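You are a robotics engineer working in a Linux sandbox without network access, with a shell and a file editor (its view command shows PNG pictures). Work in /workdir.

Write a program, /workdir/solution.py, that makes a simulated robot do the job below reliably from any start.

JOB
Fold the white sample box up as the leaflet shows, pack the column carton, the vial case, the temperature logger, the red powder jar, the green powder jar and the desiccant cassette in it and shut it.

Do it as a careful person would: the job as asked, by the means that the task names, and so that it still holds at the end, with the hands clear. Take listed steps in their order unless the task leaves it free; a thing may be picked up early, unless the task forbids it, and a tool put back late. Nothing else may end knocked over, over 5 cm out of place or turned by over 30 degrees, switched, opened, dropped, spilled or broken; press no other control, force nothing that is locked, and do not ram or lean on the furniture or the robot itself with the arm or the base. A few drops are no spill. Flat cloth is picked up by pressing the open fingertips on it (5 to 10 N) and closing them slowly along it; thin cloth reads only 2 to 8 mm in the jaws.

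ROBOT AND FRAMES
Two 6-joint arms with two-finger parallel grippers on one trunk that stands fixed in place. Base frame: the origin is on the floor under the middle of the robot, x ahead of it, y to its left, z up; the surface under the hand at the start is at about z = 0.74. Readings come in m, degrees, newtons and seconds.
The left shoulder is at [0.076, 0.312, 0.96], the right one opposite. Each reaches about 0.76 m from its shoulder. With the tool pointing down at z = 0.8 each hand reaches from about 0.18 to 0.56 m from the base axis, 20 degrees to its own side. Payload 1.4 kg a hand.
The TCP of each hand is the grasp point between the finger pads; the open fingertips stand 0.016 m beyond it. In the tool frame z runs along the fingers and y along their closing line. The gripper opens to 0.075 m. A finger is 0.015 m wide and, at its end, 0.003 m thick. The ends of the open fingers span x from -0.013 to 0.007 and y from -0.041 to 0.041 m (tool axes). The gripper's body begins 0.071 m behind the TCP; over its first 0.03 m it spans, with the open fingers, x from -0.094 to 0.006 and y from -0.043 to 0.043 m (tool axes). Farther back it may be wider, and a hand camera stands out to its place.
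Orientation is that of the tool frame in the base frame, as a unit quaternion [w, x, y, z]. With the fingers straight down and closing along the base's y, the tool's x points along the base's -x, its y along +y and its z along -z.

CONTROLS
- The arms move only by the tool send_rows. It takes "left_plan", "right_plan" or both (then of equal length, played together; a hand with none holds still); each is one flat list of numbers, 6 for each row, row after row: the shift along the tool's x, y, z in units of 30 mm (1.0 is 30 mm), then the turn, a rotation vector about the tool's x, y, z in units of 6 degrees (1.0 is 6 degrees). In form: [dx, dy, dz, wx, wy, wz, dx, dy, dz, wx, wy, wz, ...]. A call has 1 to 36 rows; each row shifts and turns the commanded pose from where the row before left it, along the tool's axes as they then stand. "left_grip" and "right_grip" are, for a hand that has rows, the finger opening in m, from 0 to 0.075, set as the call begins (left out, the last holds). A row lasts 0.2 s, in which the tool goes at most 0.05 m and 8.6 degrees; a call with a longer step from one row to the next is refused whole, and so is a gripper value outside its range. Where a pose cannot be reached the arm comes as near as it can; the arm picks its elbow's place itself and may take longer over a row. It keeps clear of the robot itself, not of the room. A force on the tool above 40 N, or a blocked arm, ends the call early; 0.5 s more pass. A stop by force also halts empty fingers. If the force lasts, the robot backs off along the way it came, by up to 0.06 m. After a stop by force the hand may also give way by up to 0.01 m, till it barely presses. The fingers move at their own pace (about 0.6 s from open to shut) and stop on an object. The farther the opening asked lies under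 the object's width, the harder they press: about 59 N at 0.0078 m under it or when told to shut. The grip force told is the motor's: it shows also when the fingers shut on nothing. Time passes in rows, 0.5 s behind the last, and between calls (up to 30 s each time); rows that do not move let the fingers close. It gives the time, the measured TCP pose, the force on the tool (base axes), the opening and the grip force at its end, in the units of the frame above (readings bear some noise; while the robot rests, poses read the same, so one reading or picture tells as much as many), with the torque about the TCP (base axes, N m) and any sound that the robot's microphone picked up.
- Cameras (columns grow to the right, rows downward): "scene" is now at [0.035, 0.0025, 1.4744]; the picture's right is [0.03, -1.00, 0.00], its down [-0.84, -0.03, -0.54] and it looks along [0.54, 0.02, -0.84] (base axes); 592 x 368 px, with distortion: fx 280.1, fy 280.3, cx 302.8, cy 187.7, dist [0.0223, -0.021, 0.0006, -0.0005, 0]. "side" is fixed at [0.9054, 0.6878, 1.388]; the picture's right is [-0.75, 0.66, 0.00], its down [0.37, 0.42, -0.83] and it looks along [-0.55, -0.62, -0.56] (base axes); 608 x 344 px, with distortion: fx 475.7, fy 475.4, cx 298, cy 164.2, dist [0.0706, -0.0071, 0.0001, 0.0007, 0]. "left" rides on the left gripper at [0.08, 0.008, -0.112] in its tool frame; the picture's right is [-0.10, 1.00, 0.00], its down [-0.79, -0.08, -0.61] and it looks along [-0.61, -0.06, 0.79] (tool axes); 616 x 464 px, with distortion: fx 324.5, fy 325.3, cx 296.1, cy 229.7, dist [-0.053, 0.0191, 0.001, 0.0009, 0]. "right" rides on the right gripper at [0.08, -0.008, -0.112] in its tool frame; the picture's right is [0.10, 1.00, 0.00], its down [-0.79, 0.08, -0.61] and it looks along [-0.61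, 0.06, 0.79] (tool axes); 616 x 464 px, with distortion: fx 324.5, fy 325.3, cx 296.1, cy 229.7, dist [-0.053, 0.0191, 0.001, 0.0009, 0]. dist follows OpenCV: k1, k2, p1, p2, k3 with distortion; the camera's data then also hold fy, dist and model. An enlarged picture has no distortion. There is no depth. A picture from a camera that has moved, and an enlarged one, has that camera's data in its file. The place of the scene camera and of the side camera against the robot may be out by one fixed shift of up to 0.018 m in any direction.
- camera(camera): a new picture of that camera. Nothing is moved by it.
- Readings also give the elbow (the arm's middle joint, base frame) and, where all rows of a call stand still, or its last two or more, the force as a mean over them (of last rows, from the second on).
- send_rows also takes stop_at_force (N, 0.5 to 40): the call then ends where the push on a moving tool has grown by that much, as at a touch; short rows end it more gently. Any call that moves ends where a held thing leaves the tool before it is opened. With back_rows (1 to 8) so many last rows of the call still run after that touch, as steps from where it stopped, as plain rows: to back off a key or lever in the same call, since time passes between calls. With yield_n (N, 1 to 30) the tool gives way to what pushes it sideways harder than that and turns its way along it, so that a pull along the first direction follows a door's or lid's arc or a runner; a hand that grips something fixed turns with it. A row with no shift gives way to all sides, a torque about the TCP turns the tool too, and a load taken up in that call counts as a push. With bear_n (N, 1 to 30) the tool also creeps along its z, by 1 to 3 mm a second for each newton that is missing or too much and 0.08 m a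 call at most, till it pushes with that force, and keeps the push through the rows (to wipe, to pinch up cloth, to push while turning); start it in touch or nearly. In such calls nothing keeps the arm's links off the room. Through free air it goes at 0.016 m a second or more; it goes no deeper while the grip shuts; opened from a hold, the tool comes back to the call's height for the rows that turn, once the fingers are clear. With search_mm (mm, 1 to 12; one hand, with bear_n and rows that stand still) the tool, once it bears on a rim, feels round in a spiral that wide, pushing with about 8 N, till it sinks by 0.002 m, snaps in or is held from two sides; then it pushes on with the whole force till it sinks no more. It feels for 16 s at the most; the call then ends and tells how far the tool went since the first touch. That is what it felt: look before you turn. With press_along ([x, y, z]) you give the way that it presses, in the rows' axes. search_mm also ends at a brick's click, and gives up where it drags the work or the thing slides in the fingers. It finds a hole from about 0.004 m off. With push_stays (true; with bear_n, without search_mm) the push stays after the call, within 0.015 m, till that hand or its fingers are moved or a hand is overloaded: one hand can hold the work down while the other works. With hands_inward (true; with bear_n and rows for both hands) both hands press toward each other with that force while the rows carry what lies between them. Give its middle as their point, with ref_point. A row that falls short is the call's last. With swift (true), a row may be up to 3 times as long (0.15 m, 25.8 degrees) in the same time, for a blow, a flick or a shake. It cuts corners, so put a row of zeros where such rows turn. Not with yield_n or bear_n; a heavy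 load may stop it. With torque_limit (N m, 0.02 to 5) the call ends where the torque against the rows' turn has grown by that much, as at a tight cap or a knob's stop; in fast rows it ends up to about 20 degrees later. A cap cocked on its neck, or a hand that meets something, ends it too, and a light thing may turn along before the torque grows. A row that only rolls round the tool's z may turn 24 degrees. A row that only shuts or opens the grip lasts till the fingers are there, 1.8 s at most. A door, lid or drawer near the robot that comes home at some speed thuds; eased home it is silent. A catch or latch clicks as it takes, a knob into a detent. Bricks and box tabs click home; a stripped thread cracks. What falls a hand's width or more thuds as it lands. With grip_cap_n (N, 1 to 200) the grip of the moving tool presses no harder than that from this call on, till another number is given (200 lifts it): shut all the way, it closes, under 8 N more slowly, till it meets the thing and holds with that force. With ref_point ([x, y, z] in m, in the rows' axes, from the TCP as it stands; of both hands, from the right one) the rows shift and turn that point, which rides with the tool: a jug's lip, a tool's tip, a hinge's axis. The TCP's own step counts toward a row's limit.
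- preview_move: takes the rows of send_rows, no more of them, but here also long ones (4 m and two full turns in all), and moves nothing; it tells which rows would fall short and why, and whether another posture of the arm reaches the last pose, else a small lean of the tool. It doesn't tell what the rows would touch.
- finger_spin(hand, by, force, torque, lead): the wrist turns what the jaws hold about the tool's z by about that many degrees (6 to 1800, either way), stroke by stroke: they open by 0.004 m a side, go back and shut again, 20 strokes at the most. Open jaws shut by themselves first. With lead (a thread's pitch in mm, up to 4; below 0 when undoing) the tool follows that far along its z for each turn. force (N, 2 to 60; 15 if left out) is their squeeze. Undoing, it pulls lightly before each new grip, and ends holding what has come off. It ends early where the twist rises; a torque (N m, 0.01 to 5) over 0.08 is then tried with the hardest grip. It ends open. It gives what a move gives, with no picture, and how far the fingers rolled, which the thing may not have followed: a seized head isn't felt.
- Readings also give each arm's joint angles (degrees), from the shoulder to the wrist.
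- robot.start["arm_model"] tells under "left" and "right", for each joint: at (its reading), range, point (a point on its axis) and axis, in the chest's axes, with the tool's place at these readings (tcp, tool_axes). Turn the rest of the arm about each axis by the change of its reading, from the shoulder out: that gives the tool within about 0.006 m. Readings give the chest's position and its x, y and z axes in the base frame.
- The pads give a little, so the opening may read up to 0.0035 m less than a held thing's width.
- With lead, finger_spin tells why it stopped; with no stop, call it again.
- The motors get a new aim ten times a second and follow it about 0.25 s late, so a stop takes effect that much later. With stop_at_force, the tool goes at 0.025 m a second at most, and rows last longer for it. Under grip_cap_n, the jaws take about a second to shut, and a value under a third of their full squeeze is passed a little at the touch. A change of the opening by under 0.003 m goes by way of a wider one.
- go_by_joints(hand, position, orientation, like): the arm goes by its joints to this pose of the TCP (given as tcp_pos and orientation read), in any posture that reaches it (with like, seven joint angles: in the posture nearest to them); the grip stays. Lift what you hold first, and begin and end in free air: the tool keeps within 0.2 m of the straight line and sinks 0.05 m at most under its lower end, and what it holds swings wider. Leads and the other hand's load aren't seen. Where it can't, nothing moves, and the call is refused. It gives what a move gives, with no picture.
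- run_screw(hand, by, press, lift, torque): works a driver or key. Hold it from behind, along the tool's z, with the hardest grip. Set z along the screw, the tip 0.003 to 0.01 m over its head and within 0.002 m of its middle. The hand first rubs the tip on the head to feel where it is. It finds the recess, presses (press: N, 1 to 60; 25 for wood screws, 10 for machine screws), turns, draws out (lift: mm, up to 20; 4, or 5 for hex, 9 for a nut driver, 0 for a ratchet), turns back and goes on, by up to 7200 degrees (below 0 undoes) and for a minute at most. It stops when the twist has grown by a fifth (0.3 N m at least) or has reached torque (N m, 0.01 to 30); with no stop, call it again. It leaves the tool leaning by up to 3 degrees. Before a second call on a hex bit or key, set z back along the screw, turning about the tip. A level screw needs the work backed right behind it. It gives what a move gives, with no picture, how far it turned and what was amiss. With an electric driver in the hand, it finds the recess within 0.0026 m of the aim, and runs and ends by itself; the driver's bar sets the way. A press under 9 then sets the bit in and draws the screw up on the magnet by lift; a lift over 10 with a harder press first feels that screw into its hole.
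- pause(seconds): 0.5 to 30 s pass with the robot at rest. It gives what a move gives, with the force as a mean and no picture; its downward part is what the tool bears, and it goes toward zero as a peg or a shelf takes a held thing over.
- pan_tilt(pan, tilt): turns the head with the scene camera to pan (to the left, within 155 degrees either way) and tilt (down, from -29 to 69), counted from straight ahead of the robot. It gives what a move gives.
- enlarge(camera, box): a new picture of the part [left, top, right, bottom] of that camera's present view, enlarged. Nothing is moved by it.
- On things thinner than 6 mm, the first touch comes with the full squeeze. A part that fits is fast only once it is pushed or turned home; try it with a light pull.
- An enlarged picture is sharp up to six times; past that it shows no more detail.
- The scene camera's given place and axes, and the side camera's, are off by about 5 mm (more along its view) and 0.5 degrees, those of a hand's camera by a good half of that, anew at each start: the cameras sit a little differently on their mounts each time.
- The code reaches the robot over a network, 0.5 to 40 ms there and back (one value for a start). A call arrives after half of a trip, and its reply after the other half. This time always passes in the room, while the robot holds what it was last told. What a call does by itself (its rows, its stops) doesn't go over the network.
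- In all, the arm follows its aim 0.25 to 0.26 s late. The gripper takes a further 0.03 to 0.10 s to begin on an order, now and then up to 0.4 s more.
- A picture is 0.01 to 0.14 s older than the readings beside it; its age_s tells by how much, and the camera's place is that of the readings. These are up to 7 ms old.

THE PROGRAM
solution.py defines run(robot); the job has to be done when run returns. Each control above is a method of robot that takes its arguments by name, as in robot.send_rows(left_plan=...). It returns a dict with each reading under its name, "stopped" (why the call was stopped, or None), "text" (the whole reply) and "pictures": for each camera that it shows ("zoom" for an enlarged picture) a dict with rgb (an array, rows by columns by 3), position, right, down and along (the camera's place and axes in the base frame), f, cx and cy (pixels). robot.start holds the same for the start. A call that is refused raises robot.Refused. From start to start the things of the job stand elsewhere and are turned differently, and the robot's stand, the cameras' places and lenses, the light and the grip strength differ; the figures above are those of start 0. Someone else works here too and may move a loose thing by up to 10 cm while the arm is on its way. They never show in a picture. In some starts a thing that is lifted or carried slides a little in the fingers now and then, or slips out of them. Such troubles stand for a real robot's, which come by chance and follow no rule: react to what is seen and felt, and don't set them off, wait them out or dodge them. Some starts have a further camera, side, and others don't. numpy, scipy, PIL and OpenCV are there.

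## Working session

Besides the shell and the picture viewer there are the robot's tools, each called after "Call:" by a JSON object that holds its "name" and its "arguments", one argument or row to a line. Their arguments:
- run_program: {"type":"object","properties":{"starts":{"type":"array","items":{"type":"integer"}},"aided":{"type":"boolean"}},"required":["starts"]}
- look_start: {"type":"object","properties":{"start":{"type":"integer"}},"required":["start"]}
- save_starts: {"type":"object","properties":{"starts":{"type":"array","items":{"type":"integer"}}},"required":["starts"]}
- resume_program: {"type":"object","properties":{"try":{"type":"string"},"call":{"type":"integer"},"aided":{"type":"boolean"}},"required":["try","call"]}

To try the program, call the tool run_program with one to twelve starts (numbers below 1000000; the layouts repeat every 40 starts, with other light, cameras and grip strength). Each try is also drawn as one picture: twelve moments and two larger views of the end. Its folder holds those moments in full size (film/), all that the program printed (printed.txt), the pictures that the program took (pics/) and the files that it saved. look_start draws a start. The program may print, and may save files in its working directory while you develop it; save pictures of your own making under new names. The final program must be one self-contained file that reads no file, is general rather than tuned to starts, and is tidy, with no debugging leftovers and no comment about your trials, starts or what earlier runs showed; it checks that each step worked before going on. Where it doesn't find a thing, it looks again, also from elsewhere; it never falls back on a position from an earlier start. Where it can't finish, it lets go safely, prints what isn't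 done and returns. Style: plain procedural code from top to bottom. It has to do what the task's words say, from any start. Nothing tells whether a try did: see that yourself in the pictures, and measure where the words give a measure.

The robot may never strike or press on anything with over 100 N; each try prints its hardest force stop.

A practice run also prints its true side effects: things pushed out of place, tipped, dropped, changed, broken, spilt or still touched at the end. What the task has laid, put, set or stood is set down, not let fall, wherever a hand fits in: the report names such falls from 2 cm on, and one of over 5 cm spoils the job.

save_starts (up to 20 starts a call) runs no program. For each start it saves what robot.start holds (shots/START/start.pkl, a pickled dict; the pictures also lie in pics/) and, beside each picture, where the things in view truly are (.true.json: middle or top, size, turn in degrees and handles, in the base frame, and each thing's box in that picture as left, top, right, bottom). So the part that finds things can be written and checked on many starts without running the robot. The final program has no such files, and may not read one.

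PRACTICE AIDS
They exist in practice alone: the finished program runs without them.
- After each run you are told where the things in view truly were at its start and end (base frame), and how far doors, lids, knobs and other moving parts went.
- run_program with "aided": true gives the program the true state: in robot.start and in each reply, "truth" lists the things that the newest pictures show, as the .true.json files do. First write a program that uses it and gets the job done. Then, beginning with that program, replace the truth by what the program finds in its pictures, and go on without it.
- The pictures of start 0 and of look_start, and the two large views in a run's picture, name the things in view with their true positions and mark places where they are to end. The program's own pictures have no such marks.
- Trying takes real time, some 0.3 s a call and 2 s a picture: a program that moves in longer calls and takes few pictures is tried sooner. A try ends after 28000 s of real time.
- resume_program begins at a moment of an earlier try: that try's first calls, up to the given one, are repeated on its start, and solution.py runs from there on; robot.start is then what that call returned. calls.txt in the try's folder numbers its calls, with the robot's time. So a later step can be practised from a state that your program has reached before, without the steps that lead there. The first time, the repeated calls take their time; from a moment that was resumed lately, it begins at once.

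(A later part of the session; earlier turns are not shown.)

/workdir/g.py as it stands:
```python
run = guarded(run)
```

```bash
cd /workdir; ls; wc -l src/*.py dev.py; cat mk.sh last.sh e40.py
```

```text
__pycache__
a10.py
a11.py
a2.py
a3.py
a4.py
a5.py
a6.py
a7.py
a8.py
a9.py
cr.py
dev.py
e1.py
e10.py
e11.py
e12.py
e13.py
e14.py
e15.py
e16.py
e17.py
e18.py
e19.py
e2.py
e20.py
e21.py
e22.py
e23.py
e24.py
e25.py
e26.py
e27.py
e28.py
e29.py
e3.py
e30.py
e31.py
e32.py
e33.py
e34.py
e35.py
e36.py
e37.py
e38.py
e4.py
e40.py
e5.py
e6.py
e7.py
e8.py
e9.py
exp_base.py
flatfit.py
g.py
kin.py
last.sh
mk.sh
mont.py
mot.py
off.py
pics
runs
shots
solution.py
src
src_old
start0
t.py
t1.py
t2.py
tools.py
v
  112 src/a_core.py
  306 src/b_move.py
   87 src/c_cam.py
  194 src/d_blank.py
   56 src/e_box.py
   55 src/f_table.py
   18 src/g_things.py
   89 src/h_shift.py
  195 src/i_crease.py
   61 src/j_ears.py
  133 src/k_front.py
  115 src/l_pack.py
  155 src/m_lid.py
   66 src/n_run.py
  142 dev.py
 1784 total
#!/bin/bash
cd /workdir; cat src/*.py dev.py "$@" g.py > solution.py; python3 -m py_compile solution.py
#!/bin/bash
d=$(ls -dt /workdir/runs/*/ | head -1); echo $d; cat $d/log.txt | cut -c1-${1:-230}; cat $d/printed.txt | tail -8; ls $d/pics | grep png | tr '\n' ' '
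look, find_thing, search_thing = true_look, true_find, true_search
def run(robot): staged(robot)
```

```bash
cd /workdir; cat src/a_core.py src/b_move.py
```

```text
import cv2
import numpy as np
from scipy.ndimage import map_coordinates
from scipy.optimize import least_squares
from scipy.spatial.transform import Rotation

# ---------------------------------------------------------------- geometry
# Lengths are in mm and angles in degrees. A pose is a pair (position, rotation matrix).

X, Y, Z = np.eye(3)
DOWN = np.diag([-1.0, 1.0, -1.0])
TABLE = 740.0


def vec(*values):
    return np.array(values, float)


def norm(v):
    return float(np.linalg.norm(v))


def unit(v):
    return np.asarray(v, float) / np.linalg.norm(v)


def sin(deg):
    return np.sin(np.radians(deg))


def cos(deg):
    return np.cos(np.radians(deg))


def atan2(y, x):
    return np.degrees(np.arctan2(y, x))


def turn(rotvec):
    """Rotation matrix of a rotation vector in degrees."""
    return cv2.Rodrigues(np.radians(np.asarray(rotvec, float)))[0]


def rotvec(R):
    return np.degrees(Rotation.from_matrix(R).as_rotvec())


def blend(a, b, t):
    return a[0] + (b[0] - a[0]) * t, a[1] @ turn(rotvec(a[1].T @ b[1]) * t)


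# ---------------------------------------------------------------- arm model

HANDS = ('left', 'right')
MIRROR = {'left': -1, 'right': 1}
ARM_BASE = {'left': vec(60, 300, 960.1), 'right': vec(60, -300, 960.1)}
UPPER_ARM, FOREARM, FOREARM_BEND, WRIST = 264.0, 252.7, 13.75, 74.0
WRIST_TO_TCP = vec(44.5, 0, 166.4)
JOINT_RANGE = np.array([[-148, 173], [-88, 118], [2, 175], [-88, 88], [2, 178], [-118, 118]], float)
JOINT_GIVE = vec(0, 0.04, -0.04, 0.65, 0.35, 0)       # degrees per N m, not seen by the encoders
JOINT_STIFFNESS = vec(75, 75, 75, 11, 11, 11)          # N m per radian
JOINT_LAG = vec(0.15, 0.6, 0.45, 0.2, 0.35, 0.28)     # degrees that friction keeps a joint short of its aim


def chain(hand, q):
    """The tool's pose, and a point and the axis of each joint."""
    s = MIRROR[hand]
    R1 = turn(Z * s * q[0])
    shoulder = ARM_BASE[hand] + R1 @ X * 20
    elbow = shoulder + R1 @ vec(sin(q[1]), 0, cos(q[1])) * UPPER_ARM
    slope = q[1] + q[2] - FOREARM_BEND
    knuckle = elbow + R1 @ vec(sin(slope), 0, cos(slope)) * FOREARM
    R4 = R1 @ turn(Y * (q[1] + q[2] + q[3]))
    wrist = knuckle + R4 @ Z * WRIST
    R5 = R4 @ turn(X * s * (q[4] - 90))
    R = R5 @ turn(Z * s * q[5])
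    points = np.array([ARM_BASE[hand], shoulder, elbow, knuckle, wrist, wrist])
    axes = np.array([s * Z, R1 @ Y, R1 @ Y, R1 @ Y, s * R4 @ X, s * R5 @ Z])
    return (wrist + R @ WRIST_TO_TCP, R), points, axes


def forward(hand, q):
    return chain(hand, q)[0]


def inverse(hand, pose):
    """Joint angles for a pose, and the margin left to the joints' ends and to the full stretch."""
    p, R = pose
    s = MIRROR[hand]
    w = p - R @ WRIST_TO_TCP - ARM_BASE[hand]
    swing = atan2(w[1], w[0])
    M = turn(-Z * swing) @ R
    pitch = atan2(M[0, 2], M[2, 2]) % 360
    side = -np.degrees(np.arcsin(np.clip(M[1, 2], -1, 1)))
    N = (turn(Y * pitch) @ turn(X * side)).T @ M
    out = np.hypot(w[0], w[1]) - 20 - WRIST * sin(pitch)
    up = w[2] - WRIST * cos(pitch)
    span = np.hypot(out, up)
    bend = np.degrees(np.arccos(np.clip((span ** 2 - UPPER_ARM ** 2 - FOREARM ** 2) / (2 * UPPER_ARM * FOREARM), -1, 1)))
    q2 = atan2(out, up) - atan2(FOREARM * sin(bend), UPPER_ARM + FOREARM * cos(bend))
    q3 = bend + FOREARM_BEND
    q = vec(s * swing, q2, q3, pitch - q2 - q3, 90 + s * side, s * atan2(N[1, 0], N[0, 0]))
    return q, min(np.min(q - JOINT_RANGE[:, 0]), np.min(JOINT_RANGE[:, 1] - q), UPPER_ARM + FOREARM - span)


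def sag(hand, q):
    """How far the arm's own weight bends each joint beyond its reading."""
    (p, R), points, axes = chain(hand, q)
    masses = vec(0, 1.25, 0.85, 0.46, 0.35, 0.75)
    middles = np.vstack([(points[:4] + points[1:5]) / 2, points[4], points[4] + R @ vec(5, 0, 80)])
    torque = [np.cross(masses[j:] @ (middles[j:] - points[j]), -0.00981 * Z) @ axes[j] for j in range(6)]
    return JOINT_GIVE * torque


# ---------------------------------------------------------------- moving

class Trouble(Exception):
    """A step can't be done."""


TIP = vec(0, 0, 16)
PLATE = vec(-200, -450, 835), vec(164, 450, 880)      # the robot's base plate
state = {}      # what the program knows of the robot and of the box


def reading(hand):
    reply = state['reply']
    w, x, y, z = reply[hand + '_orientation']
    return np.array(reply[hand + '_tcp_pos']) * 1000, Rotation.from_quat([x, y, z, w]).as_matrix()


def to_true(hand, pose):
    q = inverse(hand, pose)[0]
    p, R = forward(hand, q + state['offsets'][hand] + sag(hand, q))
    return p + state['base_error'][hand], R


def to_read(hand, pose):
    q = inverse(hand, (pose[0] - state['base_error'][hand], pose[1]))[0] - state['offsets'][hand]
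    return forward(hand, q - sag(hand, q))


def effort(hand):
    """The torque that each joint exerts beyond its friction."""
    lag = inverse(hand, state['command'][hand])[0] - inverse(hand, reading(hand))[0]
    return np.radians(lag - np.clip(lag, -JOINT_LAG, JOINT_LAG)) * JOINT_STIFFNESS


def where(hand):
    """Where the tool truly is."""
    return to_true(hand, forward(hand, inverse(hand, reading(hand))[0] - JOINT_GIVE * effort(hand)))


def aim(hand):
    """Where the tool has been told to be."""
    return to_true(hand, state['command'][hand])


def opening(hand):
    return state['reply'][hand + '_opening'] * 1000


def force(hand):
    return np.array(state['reply'][hand + '_ft_force'])


def reachable(hand, poses, margin=3):
    return all(min(inverse(hand, pose)[1], inverse(hand, to_read(hand, pose))[1]) > margin for pose in poses)


def arm_spheres(hand, pose, width):
    """Spheres (x, y, z, radius) that cover a hand and its arm."""
    (p, R), joints, axes = chain(hand, inverse(hand, pose)[0])
    wide = max(width / 2 + 26, 46) - 25
    own = [(x, s * y, z, r) for s in (-1, 1) for x, y, z, r in ((-3, width / 2 + 2, 6, 12), (-20, width / 2 + 3, -35, 26), (-69, wide, -82, 27), (-18, wide, -82, 27))]
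    own = np.array(own + [(-44.5, 0, -130, 45), (78, 0, -115, 24)])
    links = [a + (b - a) * t for a, b, count in zip(joints[1:4], joints[2:5], (5, 6, 2)) for t in np.arange(1, count + 1) / count]
    links.append(joints[4] - axes[4] * MIRROR[hand] * 55)
    return np.vstack([np.column_stack([p + own[:, :3] @ R.T, own[:, 3]]), np.column_stack([links, np.full(len(links), 42)])])


def clearance(hand, pose, width, theirs):
    """The gap between an arm and the plate or the spheres of the other arm."""
    own = arm_spheres(hand, pose, width)
    arms = np.linalg.norm(own[:, None, :3] - theirs[:, :3], axis=2) - own[:, None, 3] - theirs[:, 3]
    plate = np.linalg.norm(own[:, :3] - np.clip(own[:, :3], *PLATE), axis=1) - own[:, 3]
    return min(arms.min(), plate.min())


def least(margins):
    """The least of some margins, or the first one that is well below zero."""
    lowest = np.inf
    for margin in margins:
        lowest = min(lowest, margin)
        if lowest < -15:
            break
    return lowest


def room(hand, poses, width=75, other=None):
    """The least margin along some poses: to the joints' ends, to the full stretch and to the robot itself."""
    name = HANDS[1 - HANDS.index(hand)]
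    theirs = arm_spheres(name, where(name) if other is None else other, opening(name))
    return least(min(inverse(hand, pose)[1], inverse(hand, to_read(hand, pose))[1], clearance(hand, pose, width, theirs)) for pose in poses)


def first_fit(options, margin, enough=15):
    """The first option whose margin is enough, or else the one with the most."""
    best = None
    for option in options:
        value = margin(option)
        if best is None or value > best[0]:
            best = value, option
        if value >= enough:
            break
    return best[1]


def send(plans, grips=None, batch=36, **options):
    """Play lists of poses (as the motors read them), one list for each hand. False if the move was cut short."""
    count = max(len(plan) for plan in plans.values())
    for first in range(0, count, batch):
        args = {hand + '_grip': float(np.clip(width, 0, 75)) / 1000 for hand, width in (grips or {}).items() if width is not None}
        for hand, plan in plans.items():
            rows = []
            for i in range(first, min(first + batch, count)):
                (p0, R0), (p1, R1) = state['command'][hand], plan[min(i, len(plan) - 1)]
                rows += list(R0.T @ (p1 - p0) / 30) + list(rotvec(R0.T @ R1) / 6)
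                state['command'][hand] = p1, R1
            args[hand + '_plan'] = [float(value) for value in rows]
        reply = state['reply'] = state['robot'].send_rows(**args, **options)
        state['clicks'] += reply['text'].count('click')
        if reply['stopped'] or 'out of reach' in reply['text']:
            for hand in plans:
                state['command'][hand] = reading(hand)
                state['push'][hand] = np.zeros(6)
                state['lost'][hand] = True
            return False
    return True


def plan(hand, poses, step=40, swivel=7.5, start=None):
    """Cut a way through true poses into rows of at most `step` mm and `swivel` degrees."""
    rows, last = [], start or aim(hand)
    for pose in poses:
        count = max(1, int(np.ceil(max(norm(pose[0] - last[0]) / step, norm(rotvec(last[1].T @ pose[1])) / swivel) - 1e-6)))
        rows += [to_read(hand, blend(last, pose, (i + 1) / count)) for i in range(count)]
        last = pose
    return rows


def move(hand, *poses, step=40, swivel=7.5, grip=None, rest=0, **options):
    rows = plan(hand, poses, step, swivel)
    return send({hand: rows + rows[-1:] * rest}, {hand: grip}, **options)


def shift(hand, by, **options):
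    p, R = aim(hand)
    return move(hand, (p + by, R), **options)


def set_grip(hand, width, rows=3, **options):
    return send({hand: [state['command'][hand]] * rows}, {hand: width}, **options)


def regain(hand):
    """After a move that was cut short, give the arm an absolute aim again."""
    if state['lost'][hand]:
        reply = state['reply']
        state['command'][hand] = reading(hand)
        try:
            state['reply'] = state['robot'].go_by_joints(hand=hand, position=reply[hand + '_tcp_pos'],
                                                         orientation=reply[hand + '_orientation'], like=reply[hand + '_joint angles'])
            state['lost'][hand] = False
        except state['robot'].Refused:
            pass


def by_joints(hand, pose, start=None, count=4):
    """Poses on the way to a pose, evenly spaced in the joints."""
    q0, q1 = inverse(hand, start or aim(hand))[0], inverse(hand, pose)[0]
    return [forward(hand, q0 + (q1 - q0) * i / count) for i in range(1, count)] + [pose]


def way_to(hand, pose):
    """Poses that lead to a pose, with a detour if the straight way comes near the robot itself."""
    start = aim(hand)
    middle, R = by_joints(hand, pose, count=2)[0]
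    aside = -Y * MIRROR[hand]
    detours = [(middle + way * far, R) for far in (50, 100, 150) for way in (X, aside, unit(X + aside), Z, unit(X + Z))]
    ways = [by_joints(hand, pose, count=8)] + [by_joints(hand, via, count=5) + by_joints(hand, pose, via, 5) for via in detours]
    enough = min(room(hand, [start, pose]), 20) - 2
    way = first_fit(ways, lambda way: room(hand, way), enough)
    return way[1::2] if way is ways[0] else way


def swing(hand, pose, **options):
    """Go to a pose through free air."""
    regain(hand)
    state['push'][hand] = np.zeros(6)
    return move(hand, *way_to(hand, pose), step=46, swivel=8.2, **options)


def arrive(hand, *poses, step=40, swivel=7.5, grip=None, within=1.2, tries=3):
    """Move through free air and end exactly at the last pose, leading each joint by its friction."""
    rows = plan(hand, poses, step, swivel)
    goal = inverse(hand, rows[-1])[0]
    now = inverse(hand, reading(hand))[0]
    lead = np.zeros(6)
    for row in rows:
        q = inverse(hand, row)[0]
        lead = np.where(np.abs(q - now) > 0.15, np.sign(q - now) * JOINT_LAG, lead)
        now = np.where(np.abs(q - now) > 0.15, q, now)
    if not send({hand: rows + [forward(hand, goal + lead)] * 2}, {hand: grip}):
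        return False
    for _ in range(tries):
        p, R = where(hand)
        if norm(p - poses[-1][0]) < within and norm(rotvec(R.T @ poses[-1][1])) < within / 2:
            break
        miss = goal - inverse(hand, reading(hand))[0]
        lead = np.where(np.abs(miss) < 0.1, lead, np.where(miss * lead > 0, lead + miss * 0.8, np.sign(miss) * JOINT_LAG * 0.7))
        if not send({hand: [forward(hand, goal + lead)] * 2}):
            return False
    return True


def wrench(R, push, point=TIP, torque=(0, 0, 0)):
    """A push (N) at a point of the tool, as a force and a torque (N m) about the TCP."""
    return np.concatenate([push, np.cross(R @ point / 1000, push) + torque])


def loaded(hand, pose, load):
    """The aim that makes the soft arm, held up at this pose, exert a wrench."""
    q = inverse(hand, pose)[0]
    (p, R), points, axes = chain(hand, q)
    torque = np.sum(axes * (np.cross((p - points) / 1000, load[:3]) + load[3:]), 1)
    return forward(hand, q + np.degrees(torque / JOINT_STIFFNESS) + JOINT_GIVE * torque)


def glide_rows(hand, poses, pushes=None, step=4, swivel=4):
    """Rows that follow poses closely and push on the way as given; each joint is led by its friction."""
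    pushes = np.atleast_2d(np.zeros(3) if pushes is None else np.asarray(pushes, float))
    pushes = [push if len(push) == 6 else wrench(pose[1], push) for pose, push in zip(poses, np.broadcast_to(pushes, (len(poses), pushes.shape[1])))]
    last, before, rows = where(hand), state['push'][hand], []
    lead = np.clip(inverse(hand, state['command'][hand])[0] - inverse(hand, reading(hand))[0], -JOINT_LAG, JOINT_LAG) * (norm(before) == 0)
    q = inverse(hand, last)[0]
    for pose, push in zip(poses, pushes):
        need = max(norm(pose[0] - last[0]) / step, norm(rotvec(last[1].T @ pose[1])) / swivel, norm(push - before) / 4)
        count = max(1, int(np.ceil(need - 1e-6)))
        for i in range(1, count + 1):
            here = blend(last, pose, i / count)
            change = inverse(hand, here)[0] - q
            q = q + change
            lead = np.clip(lead + 4 * change, -JOINT_LAG, JOINT_LAG)
            bearing = loaded(hand, here, before + (push - before) * i / count)
            rows.append(forward(hand, inverse(hand, bearing)[0] + lead))
        last, before = pose, push
    state['push'][hand] = np.array(before)
    return plan(hand, rows, step=max(step, 20) + 10)


def glide(hand, poses, pushes=None, step=4, swivel=4, grip=None, rest=1, **options):
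    rows = glide_rows(hand, poses, pushes, step, swivel)
    return send({hand: rows + rows[-1:] * rest}, {hand: grip}, **options)


def glide_both(poses, pushes, rest=2):
    """Glide with both hands at once; both arguments are dicts by hand."""
    rows = {hand: glide_rows(hand, poses[hand], pushes[hand]) for hand in HANDS}
    count = max(len(own) for own in rows.values())
    return send({hand: [own[i * len(own) // count] for i in range(count)] + own[-1:] * rest for hand, own in rows.items()})


def raised(pose, by):
    return pose[0] + Z * by, pose[1]


def lift_off(hand, by=80, **options):
    pose = where(hand)
    glide(hand, [raised(pose, 2), raised(pose, by)], step=20, rest=0, **options)
    regain(hand)


def park_pose(hand):
    return vec(130, -540 * MIRROR[hand], 1000), turn(-Z * 60 * MIRROR[hand]) @ DOWN


def park(*hands):
    """Swing hands out of the scene camera's view."""
    for _ in range(2):
        hands = [hand for hand in hands if norm(where(hand)[0] - park_pose(hand)[0]) > 40]
        for hand in hands:
            regain(hand)
            state['push'][hand] = np.zeros(6)
        if not hands or send({hand: plan(hand, way_to(hand, park_pose(hand)), 46, 8.2) for hand in hands}):
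            break


def withdraw(hand, by=35):
    """Turn the whole arm outward about its base."""
    q = inverse(hand, aim(hand))[0]
    return move(hand, *by_joints(hand, forward(hand, q - vec(by, 0, 0, 0, 0, 0))))


def begin(robot):
    start = robot.start
    state.update(robot=robot, reply=start, offsets={}, base_error={}, mount={}, mount_error={}, command={}, push={}, lost={}, clicks=0)
    for hand in HANDS:
        state['command'][hand] = p, _ = reading(hand)
        state['lost'][hand] = False
        state['push'][hand] = np.zeros(6)
        state['offsets'][hand] = np.zeros(6)
        state['base_error'][hand] = np.zeros(3)
        state['mount_error'][hand] = np.zeros(6)
        R = Rotation.from_matrix(np.array(start['arm_model'][hand]['tool_axes']).T).as_matrix()
        at, axes = given_pose(start['pictures'][hand])
        state['mount'][hand] = R.T @ (at - p), R.T @ axes
    state['scene_error'] = np.zeros(6)
```

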